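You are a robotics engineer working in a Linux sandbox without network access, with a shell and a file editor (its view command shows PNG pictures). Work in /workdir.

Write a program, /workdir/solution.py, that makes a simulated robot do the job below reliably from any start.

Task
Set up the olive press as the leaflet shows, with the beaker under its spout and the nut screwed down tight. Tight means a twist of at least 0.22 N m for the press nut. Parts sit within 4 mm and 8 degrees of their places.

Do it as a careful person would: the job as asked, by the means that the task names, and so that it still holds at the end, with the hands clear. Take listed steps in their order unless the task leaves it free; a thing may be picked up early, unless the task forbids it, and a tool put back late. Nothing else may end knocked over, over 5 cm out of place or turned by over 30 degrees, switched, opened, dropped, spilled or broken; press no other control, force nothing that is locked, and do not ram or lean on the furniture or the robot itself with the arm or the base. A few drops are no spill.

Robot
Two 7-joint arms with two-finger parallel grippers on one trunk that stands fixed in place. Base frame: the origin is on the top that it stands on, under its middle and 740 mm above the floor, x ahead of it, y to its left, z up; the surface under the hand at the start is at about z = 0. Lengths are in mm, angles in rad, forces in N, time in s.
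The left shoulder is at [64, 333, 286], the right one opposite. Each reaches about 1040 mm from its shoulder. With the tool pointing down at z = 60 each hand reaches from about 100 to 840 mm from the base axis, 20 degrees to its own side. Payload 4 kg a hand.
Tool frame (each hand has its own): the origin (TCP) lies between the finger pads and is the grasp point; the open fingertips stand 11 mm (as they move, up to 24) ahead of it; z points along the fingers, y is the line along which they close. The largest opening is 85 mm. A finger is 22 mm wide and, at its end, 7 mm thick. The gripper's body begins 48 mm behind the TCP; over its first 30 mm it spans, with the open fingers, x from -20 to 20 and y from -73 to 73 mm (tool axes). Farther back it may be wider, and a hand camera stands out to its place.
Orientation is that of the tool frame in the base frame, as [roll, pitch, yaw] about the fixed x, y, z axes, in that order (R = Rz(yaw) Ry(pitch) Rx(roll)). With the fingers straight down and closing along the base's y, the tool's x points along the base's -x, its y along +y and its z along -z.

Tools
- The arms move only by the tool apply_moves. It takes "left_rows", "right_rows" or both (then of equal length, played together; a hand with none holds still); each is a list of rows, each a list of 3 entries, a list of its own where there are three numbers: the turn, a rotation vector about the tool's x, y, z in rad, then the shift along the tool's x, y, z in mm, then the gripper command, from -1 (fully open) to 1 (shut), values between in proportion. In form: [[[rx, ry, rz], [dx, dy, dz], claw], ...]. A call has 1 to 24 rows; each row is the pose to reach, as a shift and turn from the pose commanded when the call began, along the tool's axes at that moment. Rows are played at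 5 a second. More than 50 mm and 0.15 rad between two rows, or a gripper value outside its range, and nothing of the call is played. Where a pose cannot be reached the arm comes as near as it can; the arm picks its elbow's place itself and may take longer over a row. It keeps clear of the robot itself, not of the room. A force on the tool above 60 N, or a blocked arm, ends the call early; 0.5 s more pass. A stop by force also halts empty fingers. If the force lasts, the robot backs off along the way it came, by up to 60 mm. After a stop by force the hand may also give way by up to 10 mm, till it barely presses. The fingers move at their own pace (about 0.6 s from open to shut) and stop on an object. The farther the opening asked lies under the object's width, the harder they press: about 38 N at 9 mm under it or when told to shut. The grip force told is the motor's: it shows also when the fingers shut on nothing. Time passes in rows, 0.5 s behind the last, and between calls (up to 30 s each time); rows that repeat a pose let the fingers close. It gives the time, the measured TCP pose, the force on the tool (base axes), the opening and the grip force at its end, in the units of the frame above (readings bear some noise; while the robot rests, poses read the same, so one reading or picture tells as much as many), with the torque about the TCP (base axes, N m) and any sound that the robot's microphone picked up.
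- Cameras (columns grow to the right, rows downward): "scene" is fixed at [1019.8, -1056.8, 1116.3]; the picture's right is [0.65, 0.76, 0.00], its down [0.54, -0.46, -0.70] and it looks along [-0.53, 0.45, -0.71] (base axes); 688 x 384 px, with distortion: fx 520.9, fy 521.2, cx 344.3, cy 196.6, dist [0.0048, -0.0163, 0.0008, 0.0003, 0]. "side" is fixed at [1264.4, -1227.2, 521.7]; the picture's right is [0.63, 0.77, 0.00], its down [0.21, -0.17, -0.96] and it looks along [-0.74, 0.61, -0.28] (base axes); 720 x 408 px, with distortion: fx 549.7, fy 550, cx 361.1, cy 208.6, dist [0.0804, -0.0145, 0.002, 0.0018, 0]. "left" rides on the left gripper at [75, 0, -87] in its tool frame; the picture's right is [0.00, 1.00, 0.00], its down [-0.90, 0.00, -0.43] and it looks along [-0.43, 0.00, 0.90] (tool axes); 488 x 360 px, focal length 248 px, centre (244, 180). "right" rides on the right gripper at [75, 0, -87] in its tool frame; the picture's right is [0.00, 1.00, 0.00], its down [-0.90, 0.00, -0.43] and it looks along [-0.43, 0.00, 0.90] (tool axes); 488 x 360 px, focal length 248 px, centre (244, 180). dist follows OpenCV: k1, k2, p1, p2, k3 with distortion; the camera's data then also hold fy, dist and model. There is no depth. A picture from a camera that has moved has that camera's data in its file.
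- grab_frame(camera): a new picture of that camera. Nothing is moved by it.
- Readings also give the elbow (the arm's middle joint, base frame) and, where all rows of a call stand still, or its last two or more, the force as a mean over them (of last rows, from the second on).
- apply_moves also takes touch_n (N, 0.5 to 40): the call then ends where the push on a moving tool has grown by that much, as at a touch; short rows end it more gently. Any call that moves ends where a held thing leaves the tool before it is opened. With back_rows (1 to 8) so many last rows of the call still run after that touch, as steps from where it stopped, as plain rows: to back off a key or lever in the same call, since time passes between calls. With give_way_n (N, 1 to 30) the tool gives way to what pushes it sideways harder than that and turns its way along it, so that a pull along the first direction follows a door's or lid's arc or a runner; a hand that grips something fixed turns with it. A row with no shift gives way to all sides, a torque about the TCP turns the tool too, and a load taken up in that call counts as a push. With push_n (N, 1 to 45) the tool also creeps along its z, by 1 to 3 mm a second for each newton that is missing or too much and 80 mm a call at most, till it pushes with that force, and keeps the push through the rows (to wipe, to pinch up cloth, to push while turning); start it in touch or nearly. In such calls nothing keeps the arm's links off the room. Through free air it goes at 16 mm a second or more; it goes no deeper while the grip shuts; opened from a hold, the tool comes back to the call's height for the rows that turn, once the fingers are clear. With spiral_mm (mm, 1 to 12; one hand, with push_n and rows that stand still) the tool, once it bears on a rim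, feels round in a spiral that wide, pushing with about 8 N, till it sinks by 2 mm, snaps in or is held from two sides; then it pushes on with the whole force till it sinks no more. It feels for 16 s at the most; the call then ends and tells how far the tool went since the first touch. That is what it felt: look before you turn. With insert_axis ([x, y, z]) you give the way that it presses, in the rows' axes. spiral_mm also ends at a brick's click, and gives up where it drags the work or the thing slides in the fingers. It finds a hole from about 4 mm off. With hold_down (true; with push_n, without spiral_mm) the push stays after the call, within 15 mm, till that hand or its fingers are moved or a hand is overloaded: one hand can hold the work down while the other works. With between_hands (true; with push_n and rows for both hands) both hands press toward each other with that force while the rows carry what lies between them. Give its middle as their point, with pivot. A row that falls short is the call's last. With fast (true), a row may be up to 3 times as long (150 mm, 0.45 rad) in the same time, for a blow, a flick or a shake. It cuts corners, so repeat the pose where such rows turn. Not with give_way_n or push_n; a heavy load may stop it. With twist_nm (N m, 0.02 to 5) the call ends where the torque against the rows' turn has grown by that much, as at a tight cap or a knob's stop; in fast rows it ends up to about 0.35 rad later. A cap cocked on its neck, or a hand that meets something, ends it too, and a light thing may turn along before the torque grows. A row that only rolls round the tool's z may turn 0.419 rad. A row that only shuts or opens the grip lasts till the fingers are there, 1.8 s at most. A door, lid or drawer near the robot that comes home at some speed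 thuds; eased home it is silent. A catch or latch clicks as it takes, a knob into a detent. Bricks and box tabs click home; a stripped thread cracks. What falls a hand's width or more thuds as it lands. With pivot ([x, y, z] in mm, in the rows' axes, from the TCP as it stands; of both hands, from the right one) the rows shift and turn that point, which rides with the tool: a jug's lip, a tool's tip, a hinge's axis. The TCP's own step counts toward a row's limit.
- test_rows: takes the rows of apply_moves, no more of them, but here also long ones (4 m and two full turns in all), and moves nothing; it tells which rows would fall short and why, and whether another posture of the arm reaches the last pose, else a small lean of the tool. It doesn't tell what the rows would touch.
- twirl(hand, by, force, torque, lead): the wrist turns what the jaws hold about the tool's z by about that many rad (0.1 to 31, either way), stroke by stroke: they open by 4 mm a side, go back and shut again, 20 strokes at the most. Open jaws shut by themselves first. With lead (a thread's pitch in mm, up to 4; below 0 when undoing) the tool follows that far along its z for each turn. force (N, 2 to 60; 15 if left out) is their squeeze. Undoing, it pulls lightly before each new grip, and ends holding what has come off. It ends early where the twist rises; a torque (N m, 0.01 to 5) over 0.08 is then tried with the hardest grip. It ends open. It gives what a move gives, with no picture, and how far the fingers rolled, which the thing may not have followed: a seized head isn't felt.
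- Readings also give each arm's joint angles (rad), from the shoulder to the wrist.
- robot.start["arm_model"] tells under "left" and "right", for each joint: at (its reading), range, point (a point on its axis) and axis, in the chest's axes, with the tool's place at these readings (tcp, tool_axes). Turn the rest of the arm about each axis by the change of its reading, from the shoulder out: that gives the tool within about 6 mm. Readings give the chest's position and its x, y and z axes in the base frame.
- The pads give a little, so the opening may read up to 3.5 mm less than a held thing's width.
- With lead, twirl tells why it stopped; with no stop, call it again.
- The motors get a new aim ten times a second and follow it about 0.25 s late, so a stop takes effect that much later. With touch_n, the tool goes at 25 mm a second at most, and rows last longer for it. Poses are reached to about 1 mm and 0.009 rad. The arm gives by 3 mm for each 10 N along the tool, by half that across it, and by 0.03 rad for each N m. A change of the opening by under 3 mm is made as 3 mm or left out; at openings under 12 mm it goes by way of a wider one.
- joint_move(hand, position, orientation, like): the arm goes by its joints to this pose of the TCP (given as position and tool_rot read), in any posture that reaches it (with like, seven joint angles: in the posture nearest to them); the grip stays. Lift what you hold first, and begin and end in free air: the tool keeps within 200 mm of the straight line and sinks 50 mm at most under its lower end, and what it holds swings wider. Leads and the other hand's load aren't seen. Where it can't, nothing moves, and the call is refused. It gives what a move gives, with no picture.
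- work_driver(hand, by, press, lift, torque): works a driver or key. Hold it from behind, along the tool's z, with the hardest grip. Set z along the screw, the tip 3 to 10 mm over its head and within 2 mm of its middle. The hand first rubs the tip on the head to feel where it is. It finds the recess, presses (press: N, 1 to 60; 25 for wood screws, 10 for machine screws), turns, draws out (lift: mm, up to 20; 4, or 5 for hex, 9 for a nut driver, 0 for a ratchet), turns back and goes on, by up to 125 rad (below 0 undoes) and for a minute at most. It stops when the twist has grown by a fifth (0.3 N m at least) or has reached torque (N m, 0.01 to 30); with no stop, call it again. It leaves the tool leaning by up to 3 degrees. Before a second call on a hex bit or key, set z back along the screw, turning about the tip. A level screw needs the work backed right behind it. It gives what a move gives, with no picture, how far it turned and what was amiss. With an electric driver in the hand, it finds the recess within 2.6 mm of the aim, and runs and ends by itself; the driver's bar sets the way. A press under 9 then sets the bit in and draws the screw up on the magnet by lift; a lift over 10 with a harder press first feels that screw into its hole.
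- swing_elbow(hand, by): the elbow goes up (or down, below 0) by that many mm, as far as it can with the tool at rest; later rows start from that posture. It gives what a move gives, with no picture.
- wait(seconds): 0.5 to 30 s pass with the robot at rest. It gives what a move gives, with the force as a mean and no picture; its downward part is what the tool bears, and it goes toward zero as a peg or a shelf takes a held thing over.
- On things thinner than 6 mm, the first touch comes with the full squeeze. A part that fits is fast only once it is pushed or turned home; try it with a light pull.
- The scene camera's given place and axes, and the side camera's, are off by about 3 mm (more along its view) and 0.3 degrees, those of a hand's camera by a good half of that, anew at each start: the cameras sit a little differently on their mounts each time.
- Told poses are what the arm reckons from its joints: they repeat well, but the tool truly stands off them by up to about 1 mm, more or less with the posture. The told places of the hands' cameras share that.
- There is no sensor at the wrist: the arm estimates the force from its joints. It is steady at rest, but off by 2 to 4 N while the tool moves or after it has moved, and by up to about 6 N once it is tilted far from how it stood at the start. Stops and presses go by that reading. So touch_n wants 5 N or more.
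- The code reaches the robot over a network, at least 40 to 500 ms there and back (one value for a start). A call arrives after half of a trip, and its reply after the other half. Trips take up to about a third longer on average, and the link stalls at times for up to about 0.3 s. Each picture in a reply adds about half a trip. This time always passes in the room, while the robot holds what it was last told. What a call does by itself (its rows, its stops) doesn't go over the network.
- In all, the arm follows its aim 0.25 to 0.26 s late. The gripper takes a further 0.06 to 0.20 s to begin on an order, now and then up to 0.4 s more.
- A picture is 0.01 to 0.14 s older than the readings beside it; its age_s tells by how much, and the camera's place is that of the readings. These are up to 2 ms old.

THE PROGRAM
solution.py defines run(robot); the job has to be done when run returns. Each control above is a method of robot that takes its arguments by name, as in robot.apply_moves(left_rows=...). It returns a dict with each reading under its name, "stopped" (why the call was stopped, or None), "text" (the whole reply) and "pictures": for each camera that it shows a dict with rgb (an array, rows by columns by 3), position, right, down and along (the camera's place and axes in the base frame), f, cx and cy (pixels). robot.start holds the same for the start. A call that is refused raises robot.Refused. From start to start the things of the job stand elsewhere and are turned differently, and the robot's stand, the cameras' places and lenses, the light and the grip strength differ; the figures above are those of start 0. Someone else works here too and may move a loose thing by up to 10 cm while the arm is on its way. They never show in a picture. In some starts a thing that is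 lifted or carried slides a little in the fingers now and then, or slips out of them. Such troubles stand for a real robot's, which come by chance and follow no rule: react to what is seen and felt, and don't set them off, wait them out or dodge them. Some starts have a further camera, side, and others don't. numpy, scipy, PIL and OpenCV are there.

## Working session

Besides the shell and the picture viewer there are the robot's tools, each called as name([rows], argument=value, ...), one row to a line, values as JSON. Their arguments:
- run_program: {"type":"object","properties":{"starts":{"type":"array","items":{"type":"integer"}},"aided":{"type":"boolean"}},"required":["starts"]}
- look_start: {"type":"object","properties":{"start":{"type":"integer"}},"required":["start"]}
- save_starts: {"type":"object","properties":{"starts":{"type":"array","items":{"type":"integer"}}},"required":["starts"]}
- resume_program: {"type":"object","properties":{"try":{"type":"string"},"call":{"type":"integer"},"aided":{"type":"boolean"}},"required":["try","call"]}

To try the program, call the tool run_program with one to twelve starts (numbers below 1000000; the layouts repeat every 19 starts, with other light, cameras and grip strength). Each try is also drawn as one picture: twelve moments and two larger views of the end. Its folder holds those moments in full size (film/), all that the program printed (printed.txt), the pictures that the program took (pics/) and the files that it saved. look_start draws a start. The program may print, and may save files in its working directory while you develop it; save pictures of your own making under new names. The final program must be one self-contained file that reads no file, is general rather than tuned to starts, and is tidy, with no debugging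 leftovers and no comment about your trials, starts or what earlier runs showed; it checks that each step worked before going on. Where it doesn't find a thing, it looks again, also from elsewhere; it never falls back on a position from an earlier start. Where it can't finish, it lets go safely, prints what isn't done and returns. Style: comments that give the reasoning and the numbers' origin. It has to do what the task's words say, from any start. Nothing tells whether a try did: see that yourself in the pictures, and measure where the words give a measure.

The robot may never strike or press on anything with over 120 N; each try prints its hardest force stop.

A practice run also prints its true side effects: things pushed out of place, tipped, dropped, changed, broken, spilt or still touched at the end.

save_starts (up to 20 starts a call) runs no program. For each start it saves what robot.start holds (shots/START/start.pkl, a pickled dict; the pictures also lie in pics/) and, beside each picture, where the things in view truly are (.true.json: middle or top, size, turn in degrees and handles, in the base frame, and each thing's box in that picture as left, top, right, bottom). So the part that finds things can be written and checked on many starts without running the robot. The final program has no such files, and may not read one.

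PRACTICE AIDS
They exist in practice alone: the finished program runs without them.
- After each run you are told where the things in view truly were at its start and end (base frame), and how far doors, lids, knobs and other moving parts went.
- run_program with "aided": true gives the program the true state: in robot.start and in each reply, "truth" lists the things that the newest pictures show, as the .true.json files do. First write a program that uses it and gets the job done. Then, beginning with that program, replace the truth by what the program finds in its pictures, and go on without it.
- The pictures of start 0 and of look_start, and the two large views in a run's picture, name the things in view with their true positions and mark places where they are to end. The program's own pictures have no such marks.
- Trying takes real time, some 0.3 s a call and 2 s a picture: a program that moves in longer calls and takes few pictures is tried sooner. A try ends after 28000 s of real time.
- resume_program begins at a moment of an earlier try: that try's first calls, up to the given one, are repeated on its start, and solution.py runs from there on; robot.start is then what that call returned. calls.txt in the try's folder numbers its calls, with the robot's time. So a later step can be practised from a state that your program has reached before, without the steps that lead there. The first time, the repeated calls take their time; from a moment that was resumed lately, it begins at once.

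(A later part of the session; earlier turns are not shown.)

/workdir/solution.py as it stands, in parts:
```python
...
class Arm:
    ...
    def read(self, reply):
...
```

```bash
cd /workdir; cat src/f_job.py
```

```text
# -------------------------------------------------------------------------------------------- job

# Seen from 400 mm, these points cover the table: each with the arm that looks at it.
SURVEY = [('left', 280, 120), ('left', 380, -80), ('left', 180, -80),
          ('right', 350, -420), ('right', 380, -680), ('right', 180, -680)]
PARKED = {'left': shift(350, 330, 400) @ pointing_down(0), 'right': shift(350, -740, 400) @ pointing_down(-55)}
HAND_POINTS = Mesh(hand_solids(hand_boxes(WIDEST)[[0, 2, 4, 6, 8, 9, 10]])).skin[::25]
MAT_ASIDE = 9.0     # so far off the middle a mat leaves room for a finger beside the spindle
NUT_SEAT = TRAY_FLOOR + 124     # the top of the thrust disc
CRANK = 36.0        # at this radius the shut fingers fit between the nut's hub and the balls of its bar
TIGHT = 0.55        # N m: still over 0.22 if the force reads 4 N high and bears on the fingers' inner edge

# The leaflet's steps in their order: the parts, and their places over the middle of the tray's floor.
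# The heights add up from the parts: mats 23, plates 12, blocks 24.
STEPS = [
    ('beaker', BEAKER, [shift(BEAKER_RING, 0, BOARD_TOP - TRAY_FLOOR)]),
    ('lower mat', MAT, [shift()]),
    ('upper mat', MAT, [shift(z=23)]),
    ('basket', BASKET, [turn('z', 180), shift()]),
    ('staples', STAPLE, [shift(0, y, LUG[2] - STAPLE_DEPTH) for y in (LUG[1], -LUG[1])]),
    ('half plates', PLATE, [shift(z=46) @ turn('z', angle) for angle in (180, 0)]),
    ('lower blocks', BLOCK, [shift(0, y, 58) for y in (31, -31)]),
    ('upper blocks', BLOCK, [turn('z', 90) @ shift(0, y, 82) for y in (31, -31)]),
    ('thrust disc', DISC, [shift(z=106)]),
    ('nut', NUT, [shift(z=SPINDLE_TOP - 6.5 - TRAY_FLOOR)])]     # the spindle's tip has no thread


@dataclass(eq=False)
class Place:
    kind: Kind
    pose: np.ndarray
    thing: Thing = None     # what has been put there
    slack: float = 2.2      # well inside the 4 mm allowed, as the cameras err by up to 1 mm

    @property
    def period(self):
        return 0 if self.kind is NUT else self.kind.period

    def misfit(self, pose):
        """By how much the worst point of the thing lies off where it would be at pose."""
        relative = inv(pose) @ self.thing.pose
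        yaw = bearing(relative[:, 0])
        spin = round(yaw / self.period) * self.period if self.period else yaw
        points = self.kind.mesh.points
        # Heights are measured less well, and what a part lies on sees to them.
        return norm((moved(relative @ turn('z', -spin), points) - points) * [1, 1, 0.6], axis=1).max()

    @property
    def filled(self):
        return self.thing is not None and self.misfit(self.pose) < self.slack


class Job:
    def __init__(self, robot):
        self.robot, self.scene = robot, Scene()
        self.arms = {name: Arm(robot, name) for name in ('right', 'left')}
        self.arm = self.arms['right']   # the one at work
        self.plan = None                # the carry under way
        self.misses = Counter()         # how often an arm has failed with a grasp

    @property
    def press(self):
        return self.scene.all(PRESS)[0].pose

    # ---------------------------------------------------------------------------- getting about

    def route(self, arm, start, end, thing=None, held=None):
        body = HAND_POINTS if thing is None else np.vstack([HAND_POINTS, moved(held, thing.kind.mesh.skin[::12])])
        return arm.route(start, end, body, self.scene.cloud(thing)[::6])

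    def park(self, arm):
        if apart(arm.pose, PARKED[arm.name])[0] > 20:
            arm.travel(self.route(arm, arm.pose, PARKED[arm.name]))

    def use(self, arm):
        """Only one arm at a time is over the parts."""
        for other in self.arms.values():
            if other is not arm:
                self.park(other)
        self.arm = arm

    def withdraw(self):
        self.arm.go(self.route(self.arm, self.arm.pose, self.arm.pose)[:1], pace=15)
        self.arm.grip(WIDEST)

    def view(self, name, point, distance, heading=0, lean=0):
        """A list with a picture of point, empty if that arm cannot get there. heading counts from its reach."""
        arm, point = self.arms[name], np.array(point, float)
        self.use(arm)
        attitude = pointing_down(bearing(point - arm.shoulder) + heading, lean)
        path = self.route(arm, arm.pose, viewing(point, distance, attitude))
        if not arm.can_follow(path):
            return []
        arm.travel(path)
        return [arm.picture()]

    # ---------------------------------------------------------------------------------- looking

    def prepare(self):
        """Finds the press, and learns from it and from the fingers how each camera sits."""
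        for arm in self.arms.values():
            arm.grip(WIDEST)
            arm.mount = calibrate([arm.picture()])[0]
        for name, x, y in SURVEY[3:] + SURVEY[:3]:
            self.scene.discover(PRESS, self.view(name, (x, y, 0), 400))
            if not self.scene.lacks(PRESS):
                break
        else:
            raise Setback('the press was not found')
        press, = self.scene.all(PRESS)
        # Errors of the mount turn with the hand, so views from all round tell them from the press's.
        views = {'right': [(-120, 0), (0, 0), (120, 0)], 'left': [(130, -15), (0, 25), (-130, -15)]}
        for name, arm in self.arms.items():
            tray = moved(press.pose, np.array([20, 0, TRAY_FLOOR]))
            mount, seen, share = calibrate(sum((self.view(name, tray, 330, *view) for view in views[name]), []), press.pose)
            if share < SURE:
                raise Setback(f'the {name} camera did not make out the press')
            if name == 'right':
                press.pose = shift(*seen[:2, 3]) @ turn('z', bearing(seen[:, 0]))
            arm.mount, arm.offset = mount, shift(*(press.pose - seen)[:3, 3])
            arm.pose = arm.offset @ arm.pose
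        self.survey()

    def survey(self):
        pictures = sum((self.view(name, (x, y, 0), 400) for name, x, y in SURVEY), [])
        # One more, toward the back, for the leaflet and what stands close before it.
        self.scene.review(pictures + self.view('right', (100, -640, 80), 340, 75, -15))

    def lacking(self):
        return [kind for kind in STOCK if kind is not LEAFLET and self.scene.lacks(kind)]

    def search(self, x, y):
        """Looks for what has gone: round x, y first, and then all over the table."""
        self.scene.review(sum((self.view(self.arm.name, (x, y + aside, 0), 360) for aside in (-70, 70)), []))
        if self.lacking():
            self.survey()

    def inspect(self, place, pictures, fresh):
        """Measures the part at place, from two more sides if it seems amiss. Tells whether it is there."""
        thing, expected, spread = place.thing, place.thing.pose, [(1, 1, 0.4, 0.4, 0.4, 1), (5, 5, 2.5, 2.5, 2.5, 5)]
        thing.pose, share = self.scene.sight(thing, pictures, spread, 0.2 if fresh else 0.5, track)
        if share is None and not fresh or share and share > SURE and place.misfit(expected) < place.slack:
            return True
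        thing.pose = expected
        pictures = sum((self.view('right', thing.middle, 300, heading) for heading in (-60, 60)), pictures)
        thing.pose, share = self.scene.sight(thing, pictures, spread, 0.2, track)
        if not share or share < SURE:
            print(f'Setback: the {thing.kind.name} is not where it was put.')
            self.scene.lose(thing)
            place.thing = None
        return place.thing is not None

    # ------------------------------------------------------------------------ picking and placing

    def choose(self, things, goals):
        options = plans(self.scene, self.arms.values(), things, goals)
        for plan in sorted(options, key=lambda plan: 1.5 * self.misses[plan.arm, plan.grasp] - plan.merit)[:30]:
            arm = plan.arm
            self.use(arm)
            if arm.can_follow(self.route(arm, arm.pose, plan.pick),
                              self.route(arm, plan.pick, plan.place, plan.thing, inv(plan.pick) @ plan.thing.pose)):
                return plan
        raise Setback(f'no arm can bring the {things[0].kind.name} to its place')

    def sidestep(self, thing, pose):
        """The shift that takes a thing at pose out from under the spout, which overhangs the beaker by 13 mm."""
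        under = thing.kind is BEAKER and apart(pose, self.press @ shift(BEAKER_RING, 0, BOARD_TOP))[0] < 30
        return shift(*22 * under * self.press[:3, 0])

    def take(self, things, goals):
        plan = self.choose(things, goals)
        arm, thing = plan.arm, plan.thing
        arm.travel(self.route(arm, arm.pose, plan.pick)[:-1])
        planned, space = thing.pose, room(plan.pick, plan.opening, self.scene.cloud(thing))
        self.scene.review([arm.picture()])
        if (thing not in self.scene.things or apart(thing.pose, planned)[0] > 6
                or room(plan.pick, plan.opening, self.scene.cloud(thing)) < min(space - 3, 1)):
            raise Setback(f'the {thing.kind.name} or something near it has been moved')
        self.plan, pick = plan, plan.pick
        arm.grip(plan.opening)
        arm.go([shift(z=arm.pose[2, 3] - pick[2, 3]) @ pick, pick], pace=5, touch_n=TOUCH)
        arm.grip(0)
        plan.origin, plan.held, thing.loose = thing.pose @ plan.spin, inv(plan.grasp.tool), False
        outside = self.sidestep(thing, plan.origin)
        arm.go([shift(z=3) @ pick, shift(z=3) @ outside @ pick, shift(z=30) @ outside @ pick], pace=6, touch_n=2 * TOUCH)
        self.check_load()

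    def holding(self):
        return self.plan is not None and self.plan.held is not None and self.arm.opening > 3

    def check_load(self):
        """Measures how the part sits in the fingers. Returns the tool pose that puts it at its goal."""
        arm, plan, thing = self.arm, self.plan, self.plan.thing
        picture = arm.picture()
        if not self.holding():
            raise Setback(f'the {thing.kind.name} is not in the fingers')
        # One picture tells distance poorly, so the fit is left only the ways in which a part can move in
        # the fingers: it may sink, and it may swing between the pads by as much as it hangs beside them.
        pads = shift(*moved(arm.pose, np.array([0, 0, tip_ahead(arm.opening) - 8]))) @ turn('z', bearing(arm.pose[:, 1]))
        thing.pose = arm.pose @ plan.held
        swing = 1 + norm(thing.middle[:2] - pads[:2, 3]) / 6
        thing.pose, share = track(thing.kind.mesh, thing.pose, [picture],
                                  [(0.4, 0.4, 0.5, 0.7, 0.7, 0.7), (0.6, 0.4, 4, swing, swing / 2, 3)],
                                  self.scene.others(thing), pads)
        if share < SURE:
            raise Setback(f'the {thing.kind.name} does not sit in the fingers as it should')
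        plan.held = inv(arm.pose) @ thing.pose
        tool, cloud = plan.goal @ inv(plan.held), self.scene.cloud(thing)
        if room(tool, plan.grasp.release, cloud) < min(0, room(plan.place, plan.grasp.release, cloud) - 2):
            raise Setback(f'the {thing.kind.name} has slid too far for the hand to get in with it')
        return tool

    def set_down(self):
        """Brings the part to its goal, with a look at it high above that and one just before it lands."""
        arm, plan, thing = self.arm, self.plan, self.plan.thing
        outside = self.sidestep(thing, plan.goal)
        arm.travel(self.route(arm, arm.pose, outside @ plan.goal @ inv(plan.held), thing, plan.held)[:-1], pace=30)
        # If it catches, it is tried to either side along the pads, where its place is the least sure.
        for aside in 0, 2.5, -2.5:
            aside = shift(*aside * np.cross(arm.pose[:3, 1], [0, 0, 1]))
            tool = aside @ self.check_load()
            if arm.move([shift(z=arm.pose[2, 3] - tool[2, 3]) @ outside @ tool, shift(z=4) @ outside @ tool, shift(z=4) @ tool],
                        pace=4, touch_n=TOUCH):
                tool = aside @ self.check_load()
                if arm.move([shift(z=3) @ tool], pace=2, touch_n=TOUCH):
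                    arm.move([shift(z=-3) @ tool], pace=0.8, touch_n=TOUCH)
            if arm.pose[2, 3] < tool[2, 3] + 3.5 or not self.holding():
                return
            arm.go([shift(z=8) @ arm.pose], pace=4)
        raise Setback(f'the {thing.kind.name} catches on something')

    def let_go(self, pose):
        """Leaves the part, which is taken to lie at pose."""
        arm, plan = self.arm, self.plan
        arm.grip(max(plan.grasp.release, arm.opening + 4))
        plan.thing.pose, self.plan = pose, None
        arm.go([shift(z=32) @ arm.pose], pace=5)
        self.withdraw()

    def put_back(self):
        """Returns the part to where it was taken from, level if the hand has room for that."""
        arm, plan, thing = self.arm, self.plan, self.plan.thing
        tool = plan.origin @ inv(plan.held)
        if min(room(tool, plan.grasp.release, self.scene.cloud(thing)), arm.ease(tool)) < 0:
            tool = plan.origin @ plan.grasp.tool
        outside = self.sidestep(thing, arm.pose @ plan.held)
        arm.move([outside @ arm.pose], pace=4, touch_n=TOUCH)
        arm.travel(self.route(arm, arm.pose, tool, thing, plan.held)[:-1], pace=30)
        arm.move([shift(z=-3) @ tool], pace=3, touch_n=TOUCH)
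        thing.loose = norm((plan.origin - self.press)[:2, 3]) > 140
        self.let_go(plan.origin)

    def centre_mat(self, place):
        """Pushes the mat home with the edges of both fingers, which leave it no way to roll off."""
        arm, mat, gap = self.arm, place.thing, 24
        way = (mat.pose - place.pose)[:3, 3]
        aside = shift(*place.pose[:3, 3]) @ turn('z', bearing(way))
        rim = aside @ shift(np.sqrt(57 ** 2 - (gap / 2) ** 2) - 1, 0, 11)     # the arm gives by that 1 mm
        options = [rim @ pointing_down(heading, lean) @ shift(11 if heading == 0 else -11, 0, -tip_ahead(gap))
                   for heading, lean in ((0, 0), (0, -15), (180, 15), (180, 30))]
        cloud = self.scene.cloud(mat)
        end = max(options, key=lambda tool: min(room(tool, gap, cloud), 4) + min(arm.ease(tool), 15) / 3)
        start = shift(*aside[:3, 0] * (norm(way[:2]) + 5)) @ end
        arm.travel(self.route(arm, arm.pose, start)[:-1])
        arm.grip(gap)
        arm.go([shift(z=25) @ start], pace=15)
        arm.go([start], pace=4, touch_n=TOUCH)
        arm.move([end], pace=1.5, touch_n=12)
        arm.go([start, shift(z=30) @ start], pace=6)
        mat.pose = place.pose
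        self.withdraw()

    # ------------------------------------------------------------------------------------ steps

    def goals(self, place):
        """The poses at which a part for that place may be let go."""
        pose = place.pose
        if place.kind is STAPLE:    # its legs have under 2 mm of play in the lugs, so it goes where they are
            lugs = np.vstack([moved(half.pose, np.array([LUG, LUG * np.array([1, -1, 1])])) for half in self.scene.all(BASKET)])
            one, other = lugs[np.argsort(norm(lugs - pose[:3, 3], axis=1))[:2]]
            pose = shift(*(one + other)[:2] / 2, pose[2, 3]) @ turn('z', bearing(one - other))
        goals = alike(pose, place.period)
        if place.kind is MAT:
            return [goal @ shift(MAT_ASIDE) for goal in goals]
        if place.kind is NUT:       # the wrist has to have the first turn of it in hand
            return [goal for goal in goals if all(arm.posture(goal @ GRASPS[NUT][0].tool)[2] > 0 for arm in self.arms.values())]
        return goals

    def stand_up(self, thing):
        """Turns a fallen part back on a free spot: all the way, or at least so far that it topples upright."""
        kind, cloud = thing.kind, self.scene.cloud(thing)[::6, :2]
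        spots = np.mgrid[240:440:20, -720:160:20].reshape(2, -1).T
        spot = spots[np.argmax(np.minimum(cdist(spots, cloud).min(1), 140) - norm(spots - thing.pose[:2, 3], axis=1) / 12)]
        tipped = np.degrees(np.arccos(kind.rest[2, 2]))
        for angle in np.arange(tipped, 0.58 * tipped, -12):
            pose = turn('y', -angle) @ shift(*-kind.mesh.points.mean(0))
            pose = shift(z=-moved(pose, kind.mesh.points)[:, 2].min()) @ pose
            goals = alike(shift(*spot), 30)
            if plans(self.scene, self.arms.values(), [thing], [goal @ pose for goal in goals]):
                break
        self.take([thing], [goal @ pose for goal in goals])
        self.set_down()
        self.let_go(self.plan.goal)
        self.scene.lose(thing)
        self.search(*spot)

    def fill(self, place):
        """Brings a part to the place, or sets right the one that lies there."""
        if place.thing:
            place.slack = min(place.slack + 0.4, 3.5)       # trying on is not worth the last millimetre
            if place.kind is MAT:
                return self.centre_mat(place)
        things = [place.thing] if place.thing else [thing for thing in self.scene.all(place.kind) if thing.loose]
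        if not things:
            raise Setback(f'no {place.kind.name} is in sight')
        things = [thing for thing in things if thing.kind is place.kind] or things[:1]
        kind = things[0].kind
        if kind is not place.kind and place.kind is not STAPLE:     # a staple cannot stand, so it goes straight in
            return self.stand_up(things[0])
        self.take(things, [goal @ inv(kind.rest) for goal in self.goals(place)])
        self.set_down()
        place.thing, pose = self.plan.thing, self.plan.goal @ kind.rest
        place.thing.kind = place.kind
        if place.kind is NUT and self.holding():    # a part of a turn under a light push starts it on the thread
            self.arm.move([self.arm.pose @ turn('z', angle) for angle in (75, 150)], push_n=6)
            pose = shift(*pose[:3, 3]) @ turn('z', bearing((self.arm.pose @ self.plan.held)[:, 0]))
        self.let_go(pose)

    def free_hand(self):
        """Leaves the hand open and above the parts, whatever it was at."""
        plan = self.plan
        if plan and (self.holding() or plan.held is None):
            self.misses[plan.arm, plan.grasp] += 1
        if self.holding():
            self.put_back()
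        elif plan and plan.held is not None:
            self.scene.lose(plan.thing)
        self.plan = None
        self.withdraw()

    def complete(self, places):
        """Works at the places of one step until all are seen to be filled."""
        for _ in range(6 + 2 * len(places)):
            place = next((place for place in places if not place.filled), None)
            if place is None:
                return
            try:
                self.fill(place)
                amiss = False
            except Setback as setback:
                print(f'Setback: {setback}.')
                self.free_hand()
                amiss = True
            for other in places:
                if other.thing not in self.scene.things:
                    other.thing = None
            pictures = [self.arm.picture()]
            for other in places:
                if other.thing and not self.inspect(other, pictures, other is place):
                    amiss = True
            if amiss:
                self.search(*pictures[0].tool[:2, 3])
        if not all(place.filled for place in places):
            raise Setback(f'the {places[0].kind.name} could not be brought to its place')

    def tighten(self, nut):
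        """Winds the nut down by its bar with the shut fingers, until it bears a twist of TIGHT."""
        arm, spindle = self.arms['right'], shift(*self.press[:2, 3], NUT_SEAT + 4 + tip_ahead(0))
        attitude = pointing_down(bearing(spindle[:3, 3] - arm.shoulder))

        def at(angle):
            return spindle @ turn('z', angle) @ shift(CRANK) @ turn('z', -angle) @ attitude

        self.use(arm)
        angle = bearing(nut.pose[:, 0]) + 90
        arm.travel(self.route(arm, arm.pose, at(angle))[:-1])
        arm.grip(0)
        arm.go([at(angle)], pace=4, touch_n=TOUCH)
        unloaded, twist = arm.force, 0
        for _ in range(4):
            # The thread's lead is 2 mm, so the 11 mm down to the disc take under six turns.
            if arm.move([at(angle - step) for step in np.arange(7.5, 7 * 360, 7.5)], pace=10, touch_n=12):
                break
            # A stop may be a false alarm. The arm gives 1 mm to 2 N, so a firm nut answers this with 25 N.
            angle = bearing((arm.pose - spindle)[:, 3])
            arm.move([at(angle - 12), at(angle - 24)], pace=2)
            arm.read(self.robot.wait(seconds=1))
            twist = np.cross((arm.pose - spindle)[:3, 3], arm.force - unloaded)[2] / 1000
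            angle = bearing((arm.pose - spindle)[:, 3])
            if twist > TIGHT:
                break
        arm.move([at(angle + 20), at(angle + 40)], pace=6)
        self.withdraw()
        # The fingers' edge met the bar some 25 degrees ahead of their middle.
        nut.pose = shift(*spindle[:2, 3], NUT_SEAT) @ turn('z', angle - 25)
        pictures = self.view('right', nut.middle, 200)
        nut.pose, share = self.scene.sight(nut, pictures, [(0.5, 0.5, 0.5, 0.5, 0.5, 4), (0.5, 0.5, 5, 1, 1, 12)], 0.2, track)
        if twist < TIGHT or not share or share < SURE or nut.pose[2, 3] > NUT_SEAT + 3:
            raise Setback('the nut did not come down tight on the disc')

    def finish(self):
        self.free_hand()
        for arm in self.arms.values():
            self.park(arm)


def run(robot):
    job, undone = Job(robot), [name for name, _, _ in STEPS] + ['tightening']
    try:
        job.prepare()
        for name, kind, poses in STEPS:
            job.complete([Place(kind, job.press @ shift(z=TRAY_FLOOR) @ pose) for pose in poses])
            undone.remove(name)
        job.tighten(*job.scene.all(NUT))
        print('The press is set up and its nut is tight.')
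    except (Setback, robot.Refused) as setback:
        print(f'Stopped: {setback}. Not done: {", ".join(undone)}.')
    try:
        job.finish()
    except (Setback, robot.Refused) as setback:
        print(f'The arms are not parked: {setback}.')
```

```bash
cd /workdir; cat mk.py dev/hooks.py dev/embed.py dev/t_fs.py dev/lp.py dev/t_plan.py dev/ed.py; ls runs | tail -30
```

```text
import sys,glob
parts=sorted(glob.glob('/workdir/src/[a-z]_*.py'))
s=''.join(open(p).read() for p in parts)
for e in sys.argv[1:]: s+='\n\n'+open(e).read()
open('/workdir/solution.py','w').write(s.rstrip()+'\n')
# ---- development hooks
import pickle,time,traceback,sys as _sys
np.set_printoptions(suppress=True,precision=1,linewidth=200)
_log=open('log.txt','w');_n=[0];CALLS=[0];CLOCK=[0]
def log(*a): _print('[%d %.0fs]'%(CALLS[0],CLOCK[0]),*a,file=_log,flush=True)
_print=print
def print(*a): log('PRINT',*a);_print(*a)
def P6(T): u=unscrew(T);return np.r_[u[:3],np.degrees(u[3:])]
class Spy:
    def __init__(s,r): s.r=r;s.start=r.start;s.Refused=r.Refused
    def __getattr__(s,n):
        def f(**k):
            CALLS[0]+=1
            try: out=getattr(s.r,n)(**k)
            except s.r.Refused as e: log('REFUSED',n,str(e)[:200]);raise
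            CLOCK[0]=out.get('clock',CLOCK[0])
            if n=='test_rows' and 'fall short' in out['text']: log('  test:',out['text'][:260].replace('\n',' '))
            if n in('apply_moves','wait','swing_elbow'):
                a='left' if 'left_rows' in k or k.get('hand')=='left' else 'right'
                g={x:y for x,y in k.items() if not x.endswith('_rows')}
                snd=[l for l in out['text'].split('\n') if 'sound' in l.lower() or 'heard' in l.lower()]
                if out['stopped'] or snd or VERBOSE or out[a+'_elbow'][0]<-110 or out[a+'_joint angles'][5]<0:
                    log('   ',a[0],len(k.get(a+'_rows',[])),g or '',np.array(out[a+'_position']),'F',np.array(out[a+'_wrist_force']),'el',np.round(out[a+'_elbow']),'w',out[a+'_gripper_width'],out[a+'_grip_force'],(out['stopped'] or '')[:70],*snd)
            return out
        return f
VERBOSE=False
def overlay(p,items,name):
    im=cv2.resize(p.rgb[:,:,::-1],None,fx=2,fy=2,interpolation=cv2.INTER_CUBIC);im=((im/255.)**.75*255).astype(np.uint8).copy()
    for mesh,T,others in items:
        e=inv(p.eye);pts,_=p.outline(mesh,e@T,[m.front(e@w) for m,w in others])
        for u,v in p.project(pts)[::2]: cv2.circle(im,(int((2*u+.5)*16),int((2*v+.5)*16)),12,(0,255,0),-1,cv2.LINE_AA,4)
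    cv2.imwrite('o%03d_%s.jpg'%(CALLS[0],name.replace(' ','_')),im)
_pic=Arm.picture;LAST=[None]
def _picture(s):
    p=LAST[0]=_pic(s);pickle.dump(dict(tool=p.tool,mount=s.mount,opening=s.opening,f=p.focus,c=p.middle+.5,png=cv2.imencode('.png',p.rgb)[1]),open('p%03d.pkl'%CALLS[0],'wb'));return p
Arm.picture=_picture
_match=match
FITS=[]
def match(*a,**k): r=_match(*a,**k);FITS.append(r[1]);return r
def hook(cls,name,after):
    f=getattr(cls,name)
    def g(s,*a,**k):
        r=None
        try: r=f(s,*a,**k);return r
        finally:
            try: after(s,r,*a,**k)
            except Exception: log('HOOK',traceback.format_exc())
    setattr(cls,name,g)
def _ch(j,p,*a):
    if p is None: return
    c=j.scene.cloud(p.thing);log('plan',p.thing.kind.name,p.arm.name,'at',p.thing.pose[:3,3],'lean',round(np.degrees(np.arcsin(p.grasp.tool[2,0]))),'room %.1f/%.1f ease %d/%d'%(room(p.pick,p.opening,c),room(p.place,p.grasp.release,c),p.arm.ease(p.pick),p.arm.ease(p.place)))
hook(Job,'choose',_ch)
def shares(): return np.round(100*np.array(FITS[-5:])).astype(int)
def _cl(j,r,*a,**k):
    p=j.plan
    log('  held',P6(p.held@p.grasp.tool),'share',shares(),'w',p.arm.opening);overlay(LAST[0],[(p.thing.kind.mesh,p.thing.pose,j.scene.others(p.thing))],'held')
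hook(Job,'check_load',_cl)
def _in(j,r,pl,pics,fresh):
    t=pl.thing
    if t is None: log('  inspect LOST',shares());overlay(LAST[0],[],'insp');return
    log('  inspect',t.kind.name,'fresh' if fresh else 'other',P6(inv(j.press)@t.pose),'misfit %.1f'%pl.misfit(pl.pose),'share',shares(),'' if LAST[0] is pics[0] else 'SECOND LOOK');overlay(LAST[0],[(t.kind.mesh,t.pose,j.scene.others(t))],'insp')
hook(Job,'inspect',_in)
_rev=Scene.review
def _review(s,P,*a,**k):
    b={t:t.pose for t in s.things};_rev(s,P,*a,**k)
    d=dict(gone=[(t.kind.name,b[t][:2,3].round().tolist()) for t in b if t not in s.things],new=[(kn(t.kind),t.pose[:3,3].round().tolist()) for t in s.things if t not in b],moved=[(t.kind.name,round(float(apart(t.pose,b[t])[0]),1)) for t in s.things if t in b and apart(t.pose,b[t])[0]>2.5],lacks=[k.name for k in STOCK if s.lacks(k)])
    if len(d['new'])>8: d['new']=len(d['new'])
    if any(d.values()): log('  review',len(P),{k:v for k,v in d.items() if v})
    if len(P)==1: overlay(P[0],[(t.kind.mesh,t.pose,s.others(t)) for t in s.things],'rev')
Scene.review=_review
def save(j):
    i=_n[0];_n[0]+=1
    pickle.dump(dict(i=i,calls=CALLS[0],things=[(kn(t.kind),t.pose,t.loose) for t in j.scene.things],arm=j.arm.name,arms={n:(a.mount,a.offset,a.claw) for n,a in j.arms.items()}),open('state%02d.pkl'%i,'wb'));log('STATE',i)
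def _pr(j,r): log('press',P6(j.press),[(a.offset[:3,3],P6(inv(MOUNT)@a.mount)) for a in j.arms.values()]);save(j)
hook(Job,'prepare',_pr)
hook(Job,'complete',lambda j,r,*a:save(j))
def _ti(j,r,nut): log('nut',P6(inv(j.press)@nut.pose),shares());overlay(LAST[0],[(nut.kind.mesh,nut.pose,[])],'nut')
hook(Job,'tighten',_ti)
_t0=Job.tighten
def _t1(j,nut):
    global VERBOSE
    VERBOSE=True
    try: _t0(j,nut)
    finally: VERBOSE=False
Job.tighten=_t1
KINDS={k.name:k for k in STOCK};KINDS.update({i:k for i,k in enumerate(FALLEN)})
def kn(k): return k.name if k.whole is k else FALLEN.index(k)
def restore(j,d):
    j.scene.things=[Thing(KINDS[n],np.array(T),l) for n,T,l in d['things']];CALLS[0]=d['calls'];_n[0]=d['i']+1;j.arm=j.arms[d.get('arm','right')]
    for n,a in j.arms.items():
        a.mount,a.offset,a.claw=d['arms'][n];a.read(j.robot.start)
    del STEPS[:d['i']]
_run=run
def run(robot):
    if 'STATE' in globals(): Job.prepare=lambda j:restore(j,STATE)
    try: _run(Spy(robot))
    except Exception as e: log(traceback.format_exc());_print('CRASH',repr(e))
# embed.py statefile -> dev/x_state.py
import sys,pickle,base64
b=open(sys.argv[1],'rb').read();print('call',pickle.loads(b)['calls'])
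open('/workdir/dev/x_state.py','w').write('import base64\nSTATE=pickle.loads(base64.b64decode(%r))\n'%base64.b64encode(b).decode())
from lp import *
import time
d=pickle.load(open('/workdir/runs/017_start41/state04.pkl','rb'));K={k.name:k for k in STOCK}
for ns in [(335,),(341,345),(349,),(354,358,362,369,373,377,381),(520,524),(528,532),(538,542,546,553,557,561,565)]:
    sc=Scene();sc.things=[Thing(K[n],T,l) for n,T,l in d['things'] if n!='staple'];sc.dropped={STAPLE}
    t=time.time();sc.discover(STAPLE,[lp('017_start41',n) for n in ns]);P=[lp('017_start41',n) for n in ns]
    print(ns,[(t.kind is STAPLE,t.middle.round(1),round(bearing(t.pose[:,0])),round(sc.sight(t,P,standing(t.kind,1,1))[1],2)) for t in sc.all(STAPLE)],'%.1fs'%(time.time()-t))
for k in FALLEN: print(k.name,len(GRASPS[k]),[(round(np.degrees(np.arcsin(g.tool[2,0]))),round(room(g.tool,g.opening,np.zeros((0,3)))/3)) for g in GRASPS[k]])
import sys;sys.path.insert(0,'/workdir')
import pickle,glob,numpy as np,cv2
from solution import *
np.set_printoptions(suppress=True,precision=1,linewidth=200)
def P6(T): u=unscrew(T);return np.r_[u[:3],np.degrees(u[3:])]
def lp(run,n):
    d=pickle.load(open(f'/workdir/runs/{run}/p{n:03d}.pkl','rb'))
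    return Picture(dict(rgb=cv2.imdecode(d['png'],1),f=d['f'],cx=d['c'][0],cy=d['c'][1]),d['tool'],d['mount'],d['opening'])
def ov(p,items,k=6,box=None,gam=.75):
    im=cv2.resize(p.rgb[:,:,::-1],None,fx=k,fy=k,interpolation=cv2.INTER_CUBIC);im=((im/255.)**gam*255).astype(np.uint8).copy()
    for mesh,T,*o in items:
        e=inv(p.eye);pts,_=p.outline(mesh,e@T,[m.front(e@w) for m,w in (o[0] if o else [])])
        for u,v in p.project(pts): cv2.circle(im,(int((k*(u+.5)-.5)*16),int((k*(v+.5)-.5)*16)),16 if k>2 else 10,(0,255,0),-1,cv2.LINE_AA,4)
    return im if box is None else im[box[1]*k:box[3]*k,box[0]*k:box[2]*k]
def mont(ims,cols,out='/workdir/v/a.png'):
    while len(ims)%cols: ims.append(0*ims[0])
    cv2.imwrite(out,np.vstack([np.hstack(ims[i:i+cols]) for i in range(0,len(ims),cols)]))
from truth import *
from solution import *
import time,types
np.set_printoptions(suppress=True,precision=1,linewidth=170)
K=dict(beaker=BEAKER,mat=MAT,basket=BASKET,plate=PLATE,block=BLOCK,disc=DISC,nut=NUT,rest=REST,leaflet=LEAFLET,press=PRESS,staple=STAPLE)
for s in map(int,sys.argv[1:]):
    st=pickle.load(open(f'/workdir/shots/{s}/start.pkl','rb'));rb=types.SimpleNamespace(start=st);arms=[Arm(rb,'right'),Arm(rb,'left')]
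    sc=Scene()
    for n,T in truth(s):
        T=T@shift(98) if n=='leaflet' else T
        if not any(t.kind is K[n] and apart(t.pose,T)[0]<5 for t in sc.things): sc.things.append(Thing(K[n],T))
    rest=[t for t in sc.things if t.kind is MAT]
    P=shift(245,-350 if min(t.pose[1,3] for t in sc.all(BLOCK))<-165 else -300);sc.things.append(Thing(PRESS,P))
    F=TRAY_FLOOR
    steps=[(BEAKER,shift(BEAKER_RING,0,15)),(MAT,shift(z=F)),(MAT,shift(z=F+23)),(BASKET,shift(z=F)@turn('z',180)),(BASKET,shift(z=F)),(STAPLE,shift(0,82.5,F+40)),(STAPLE,shift(0,-82.5,F+40)),
      (PLATE,shift(z=F+46)@turn('z',180)),(PLATE,shift(z=F+46)),(BLOCK,shift(0,31,F+58)),(BLOCK,shift(0,-31,F+58)),(BLOCK,shift(-31,0,F+82)@turn('z',90)),(BLOCK,shift(31,0,F+82)@turn('z',90)),(DISC,shift(z=F+106)),(NUT,shift(z=216))]
    line=[];t0=time.time()
    for k,g in steps:
        th=[t for t in sc.all(k) if t.loose]
        if not th: line.append('none');continue
        goals=lambda grasp,arm:[q@shift(9) if k is MAT else q for q in (alike(k,P@g) if k is not NUT else alike(DISC,P@g))]
        pl=plans(sc,arms,th,goals)
        if not pl: line.append("NOPLAN "+k.name+str(th[0].pose[:2,3]));th[0].pose=P@g;th[0].loose=False;continue
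        pl=pl[0];c=sc.cloud(pl.thing);G=pl.grasp
        lean=np.degrees(np.arcsin(G.tool[2,0]))
        line.append('%s:%s l%d c%.1f r%.0f/%.1f e%d/%d'%(k.name[-5:],pl.arm.name[0],round(lean),G.cost-abs(lean)/60,room(pl.pick,G.opening,c),room(pl.place,G.release,c),pl.arm.ease(pl.pick),pl.arm.ease(pl.place)))
        pl.thing.pose=P@g;pl.thing.loose=False
    print(s,P[1,3],'%.0fs'%(time.time()-t0),' | '.join(line))
def sub(f,a,b,n=1):
    f='/workdir/'+f;s=open(f).read();assert s.count(a)>=1,(f,a);assert n==0 or s.count(a)==1,('many',a);open(f,'w').write(s.replace(a,b))
A,B,C,D,E,F=['src/'+x+'.py' for x in 'a_geom b_vision c_arm d_scene e_grasp f_job'.split()]
002_start0
003_start0
004_start0
006_start0
007_start1
007_start12
007_start13
007_start15
007_start18
007_start2
007_start4
007_start6
007_start8
007_start9
008_start0
009_start0
010_start0
011_start0
012_start0
013_start1
013_start2
013_start8
014_start1
015_start1
016_start1
017_start41
017_start43
```

View /workdir/start0/pics/000_scene.png

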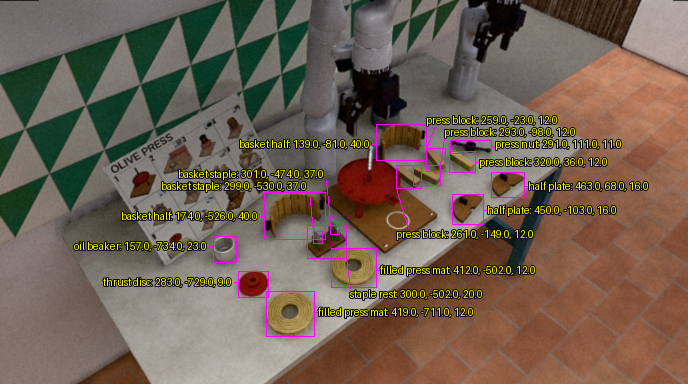

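```bash
cd /workdir; python3 mk.py dev/hooks.py; python3 -c "import ast;ast.parse(open('solution.py').read())"
```

```text
(no output)
```

run_program(starts=[45,48])

```text
start 45: the program ran to its end; ended at 935 s after 647 calls; force stops 0; side effects: none; picture: runs/018_start45/film.png
truly, at the start (base frame, mm): oil beaker middle [206.0, -689.0, 23.0], turned 73.0 degrees; filled press mat middle [419.0, -496.0, 12.0], turned 87.0 degrees; filled press mat middle [427.0, -705.0, 12.0], turned 96.0 degrees; basket half middle [196.0, -515.0, 40.0], turned 93.0 degrees; basket staple middle [307.0, -541.0, 37.0], turned 97.0 degrees; half plate middle [454.0, -93.0, 16.0], turned 102.0 degrees; basket half middle [159.0, -48.0, 40.0], turned 91.0 degrees; basket staple middle [300.0, -485.0, 37.0], turned 97.0 degrees; half plate middle [455.0, 82.0, 16.0], turned 79.0 degrees; press block middle [294.0, -133.0, 12.0], turned 75.0 degrees; press block middle [337.0, -64.0, 12.0], turned 91.0 degrees; press block middle [341.0, -11.0, 12.0], turned 101.0 degrees; press block middle [319.0, 46.0, 12.0], turned 92.0 degrees; thrust disc middle [304.0, -715.0, 9.0], turned 90.0 degrees; press nut middle [239.0, 129.0, 11.0], turned -146.0 degrees; staple rest middle [304.0, -513.0, 20.0], turned 97.0 degrees
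truly, at the end (base frame, mm): oil beaker middle [373.0, -300.0, 39.0], turned -106.0 degrees; filled press mat middle [246.0, -300.0, 110.0], turned 102.0 degrees; filled press mat middle [245.0, -300.0, 87.0], turned -47.0 degrees; basket half middle [282.0, -298.0, 115.0], turned -90.0 degrees; basket staple middle [245.0, -217.0, 140.0], turned -88.0 degrees; half plate middle [215.0, -300.0, 137.0], turned 90.0 degrees; basket half middle [208.0, -299.0, 115.0], turned 90.0 degrees; basket staple middle [245.0, -382.0, 140.0], turned 92.0 degrees; half plate middle [455.0, 82.0, 16.0], turned 79.0 degrees; press block middle [294.0, -133.0, 12.0], turned 75.0 degrees; press block middle [337.0, -64.0, 12.0], turned 91.0 degrees; press block middle [341.0, -11.0, 12.0], turned 101.0 degrees; press block middle [319.0, 46.0, 12.0], turned 92.0 degrees; thrust disc middle [304.0, -715.0, 9.0], turned 90.0 degrees; press nut middle [239.0, 129.0, 11.0], turned -146.0 degrees
Setback: the beaker or something near it has been moved.
Setback: the mat does not sit in the fingers as it should.
Setback: the basket half or something near it has been moved.
Setback: no arm can bring the half plate to its place.
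Setback: no arm can bring the half plate to its place.
Setback: no arm can bring the half plate to its place.
Setback: no arm can bring the half plate to its place.
Setback: the right arm did not arrive (None).
Setback: no arm can bring the half plate to its place.
Setback: no arm can bring the half plate to its place.
Setback: no arm can bring the half plate to its place.
Setback: no arm can bring the half plate to its place.
Stopped: the half plate could not be brought to its place. Not done: half plates, lower blocks, upper blocks, thrust disc, nut, tightening.

start 48: the program ran to its end; ended at 464 s after 246 calls; force stops 0; side effects: none; picture: runs/018_start48/film.png
truly, at the start (base frame, mm): oil beaker middle [171.0, -694.0, 23.0], turned 80.0 degrees; filled press mat middle [433.0, -492.0, 12.0], turned 102.0 degrees; filled press mat middle [410.0, -705.0, 12.0], turned 99.0 degrees; basket half middle [174.0, -523.0, 40.0], turned 75.0 degrees; basket staple middle [307.0, -525.0, 37.0], turned 98.0 degrees; half plate middle [448.0, -112.0, 16.0], turned 96.0 degrees; basket half middle [174.0, -80.0, 40.0], turned 77.0 degrees; basket staple middle [300.0, -470.0, 37.0], turned 98.0 degrees; half plate middle [453.0, 82.0, 16.0], turned 75.0 degrees; press block middle [352.0, -118.0, 12.0], turned 89.0 degrees; press block middle [325.0, -70.0, 12.0], turned 97.0 degrees; press block middle [307.0, -18.0, 12.0], turned 98.0 degrees; press block middle [333.0, 37.0, 12.0], turned 98.0 degrees; thrust disc middle [269.0, -687.0, 9.0], turned 91.0 degrees; press nut middle [301.0, 110.0, 11.0], turned 161.0 degrees; staple rest middle [303.0, -498.0, 20.0], turned 98.0 degrees
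truly, at the end (base frame, mm): oil beaker middle [374.0, -300.0, 39.0], turned -160.0 degrees; filled press mat middle [236.0, -296.0, 87.0], turned 73.0 degrees; filled press mat middle [410.0, -705.0, 12.0], turned 99.0 degrees; basket half middle [174.0, -523.0, 40.0], turned 75.0 degrees; basket staple middle [307.0, -525.0, 37.0], turned 98.0 degrees; half plate middle [448.0, -112.0, 16.0], turned 96.0 degrees; basket half middle [174.0, -80.0, 40.0], turned 77.0 degrees; basket staple middle [300.0, -470.0, 37.0], turned 98.0 degrees; half plate middle [453.0, 82.0, 16.0], turned 75.0 degrees; press block middle [352.0, -118.0, 12.0], turned 89.0 degrees; press block middle [325.0, -70.0, 12.0], turned 97.0 degrees; press block middle [307.0, -18.0, 12.0], turned 98.0 degrees; press block middle [333.0, 37.0, 12.0], turned 98.0 degrees; thrust disc middle [269.0, -687.0, 9.0], turned 91.0 degrees; press nut middle [301.0, 110.0, 11.0], turned 161.0 degrees
Setback: the left arm did not arrive (None).
Setback: the left arm did not arrive (None).
Setback: the left arm did not arrive (None).
Setback: the left arm did not arrive (None).
Setback: the left arm did not arrive (None).
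Setback: the left arm did not arrive (None).
Setback: the left arm did not arrive (None).
Stopped: the mat could not be brought to its place. Not done: lower mat, upper mat, basket, staples, half plates, lower blocks, upper blocks, thrust disc, nut, tightening.
```

```bash
cd /workdir; cut -c1-260 runs/018_start48/log.txt | head -80
```

```text
[85 136s]   review 7 {'new': 17}
[85 136s] press [ 245.1 -300.2    0.     0.     0.     0. ] [(array([0. , 0. , 0.6]), array([-0.3, -0.4, -0.6, -0. ,  0.1,  0.1])), (array([ 1.6, -0.4,  0.6]), array([-1.7, -0.5, -2.7,  0.1, -0.3, -0.1]))]
[85 136s] STATE 0
[86 136s] plan beaker right at [ 171.  -693.8    0.4] lean 20 room 20.0/12.1 ease 26/5
[95 178s]   held [ 0.8 -0.  -0.  -0.3 -0.8 -0.1] share [95 93 91 91 93] w 54.8
[100 190s]   held [ 0.9 -0.  -0.  -0.3 -0.3 -0. ] share [93 92 92 92 91] w 54.8
[104 199s]   held [ 1.   0.  -0.2 -0.1 -0.3 -0. ] share [93 93 93 93 94] w 54.8
[106 204s]     r 9 {'touch_n': 9.0} [ 377.3 -302.1   62.1] F [-0.5 -0.5  0.4] el [ 309. -384.  621.] w 54.8 23.9 stopped in row 9 (right hand): the force on the tool changed by as muc
[112 211s]   inspect beaker fresh [128.8  -0.3  16.1   0.1   0.2 150. ] misfit 0.8 share [95 96 95 95 96] 
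[112 211s] STATE 1
[117 223s] plan mat left at [ 434.  -492.2    0. ] lean 45 room 17.6/4.8 ease 12/24
[128 247s]   held [-2.8 -0.7  2.5 -2.1 -0.5 -2.2] share [ 44 100  99  99 100] w 36.0
[132 256s]   held [-4.4 -2.2  3.5 -5.1  0.4 -6.1] share [56 97 95 95 96] w 35.2
[136 268s]   held [-4.1 -2.1  3.2 -3.9  0.2 -5. ] share [100 100 100 100 100] w 34.8
[144 282s]   inspect mat fresh [ -8.9   4.3  75.4  -0.1   0.1 150. ] misfit 9.9 share [98 97 98 99 99] 
[148 293s] PRINT Setback: the left arm did not arrive (None).
[152 297s]   inspect mat fresh [ -8.9   4.5  75.4  -0.1   0.1 150. ] misfit 10.0 share [95 97 96 96 96] 
[153 297s]   test: left hand would fall short: row 15, 16, 17, 18 (row 15: the arm would meet the other arm; short by 18.0 mm and 0.052 rad; no clear posture reaches the last pose from here)
[162 319s] PRINT Setback: the left arm did not arrive (None).
[166 323s]   inspect mat fresh [ -8.8   4.1  75.5  -0.3   0.2 150. ] misfit 9.8 share [98 97 97 97 98] 
[167 323s]   test: left hand would fall short: row 15, 16, 17, 18 (row 15: the arm would meet the other arm; short by 16.0 mm and 0.035 rad; no clear posture reaches the last pose from here)
[176 342s] PRINT Setback: the left arm did not arrive (None).
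[180 347s]   inspect mat fresh [ -9.1   4.1  75.5  -0.3   0.2 149.9] misfit 10.0 share [96 95 98 98 98] 
[181 347s]   test: left hand would fall short: row 15, 16, 17, 18 (row 15: the arm would meet the other arm; short by 20.0 mm and 0.052 rad; no clear posture reaches the last pose from here)
[190 365s] PRINT Setback: the left arm did not arrive (None).
[194 369s]   inspect mat fresh [ -8.9   4.2  75.5  -0.3   0.2 149.9] misfit 9.9 share [95 95 95 95 95] 
[195 369s]   test: left hand would fall short: row 15, 16, 17, 18 (row 15: the arm would meet the other arm; short by 21.0 mm and 0.052 rad; no clear posture reaches the last pose from here)
[204 388s] PRINT Setback: the left arm did not arrive (None).
[208 392s]   inspect mat fresh [ -8.6   4.2  75.6  -0.4   0.3 149.8] misfit 9.7 share [97 97 97 97 98] 
[209 392s]   test: left hand would fall short: row 15, 16, 17, 18 (row 15: the arm would meet the other arm; short by 19.0 mm and 0.052 rad; no clear posture reaches the last pose from here)
[218 413s] PRINT Setback: the left arm did not arrive (None).
[222 418s]   inspect mat fresh [ -8.7   4.   75.6  -0.3   0.3 149.7] misfit 9.7 share [98 96 96 96 99] 
[223 418s]   test: left hand would fall short: row 15, 16, 17, 18 (row 15: the arm would meet the other arm; short by 18.0 mm and 0.052 rad; no clear posture reaches the last pose from here)
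[232 439s] PRINT Setback: the left arm did not arrive (None).
[236 444s]   inspect mat fresh [ -8.4   4.2  75.5  -0.3   0.3 149.6] misfit 9.5 share [93 94 95 93 93] 
[237 444s]   test: left hand would fall short: row 15, 16, 17, 18 (row 15: the arm would meet the other arm; short by 20.0 mm and 0.052 rad; no clear posture reaches the last pose from here)
[242 453s] STATE 2
[242 453s] PRINT Stopped: the mat could not be brought to its place. Not done: lower mat, upper mat, basket, staples, half plates, lower blocks, upper blocks, thrust disc, nut, tightening.
```

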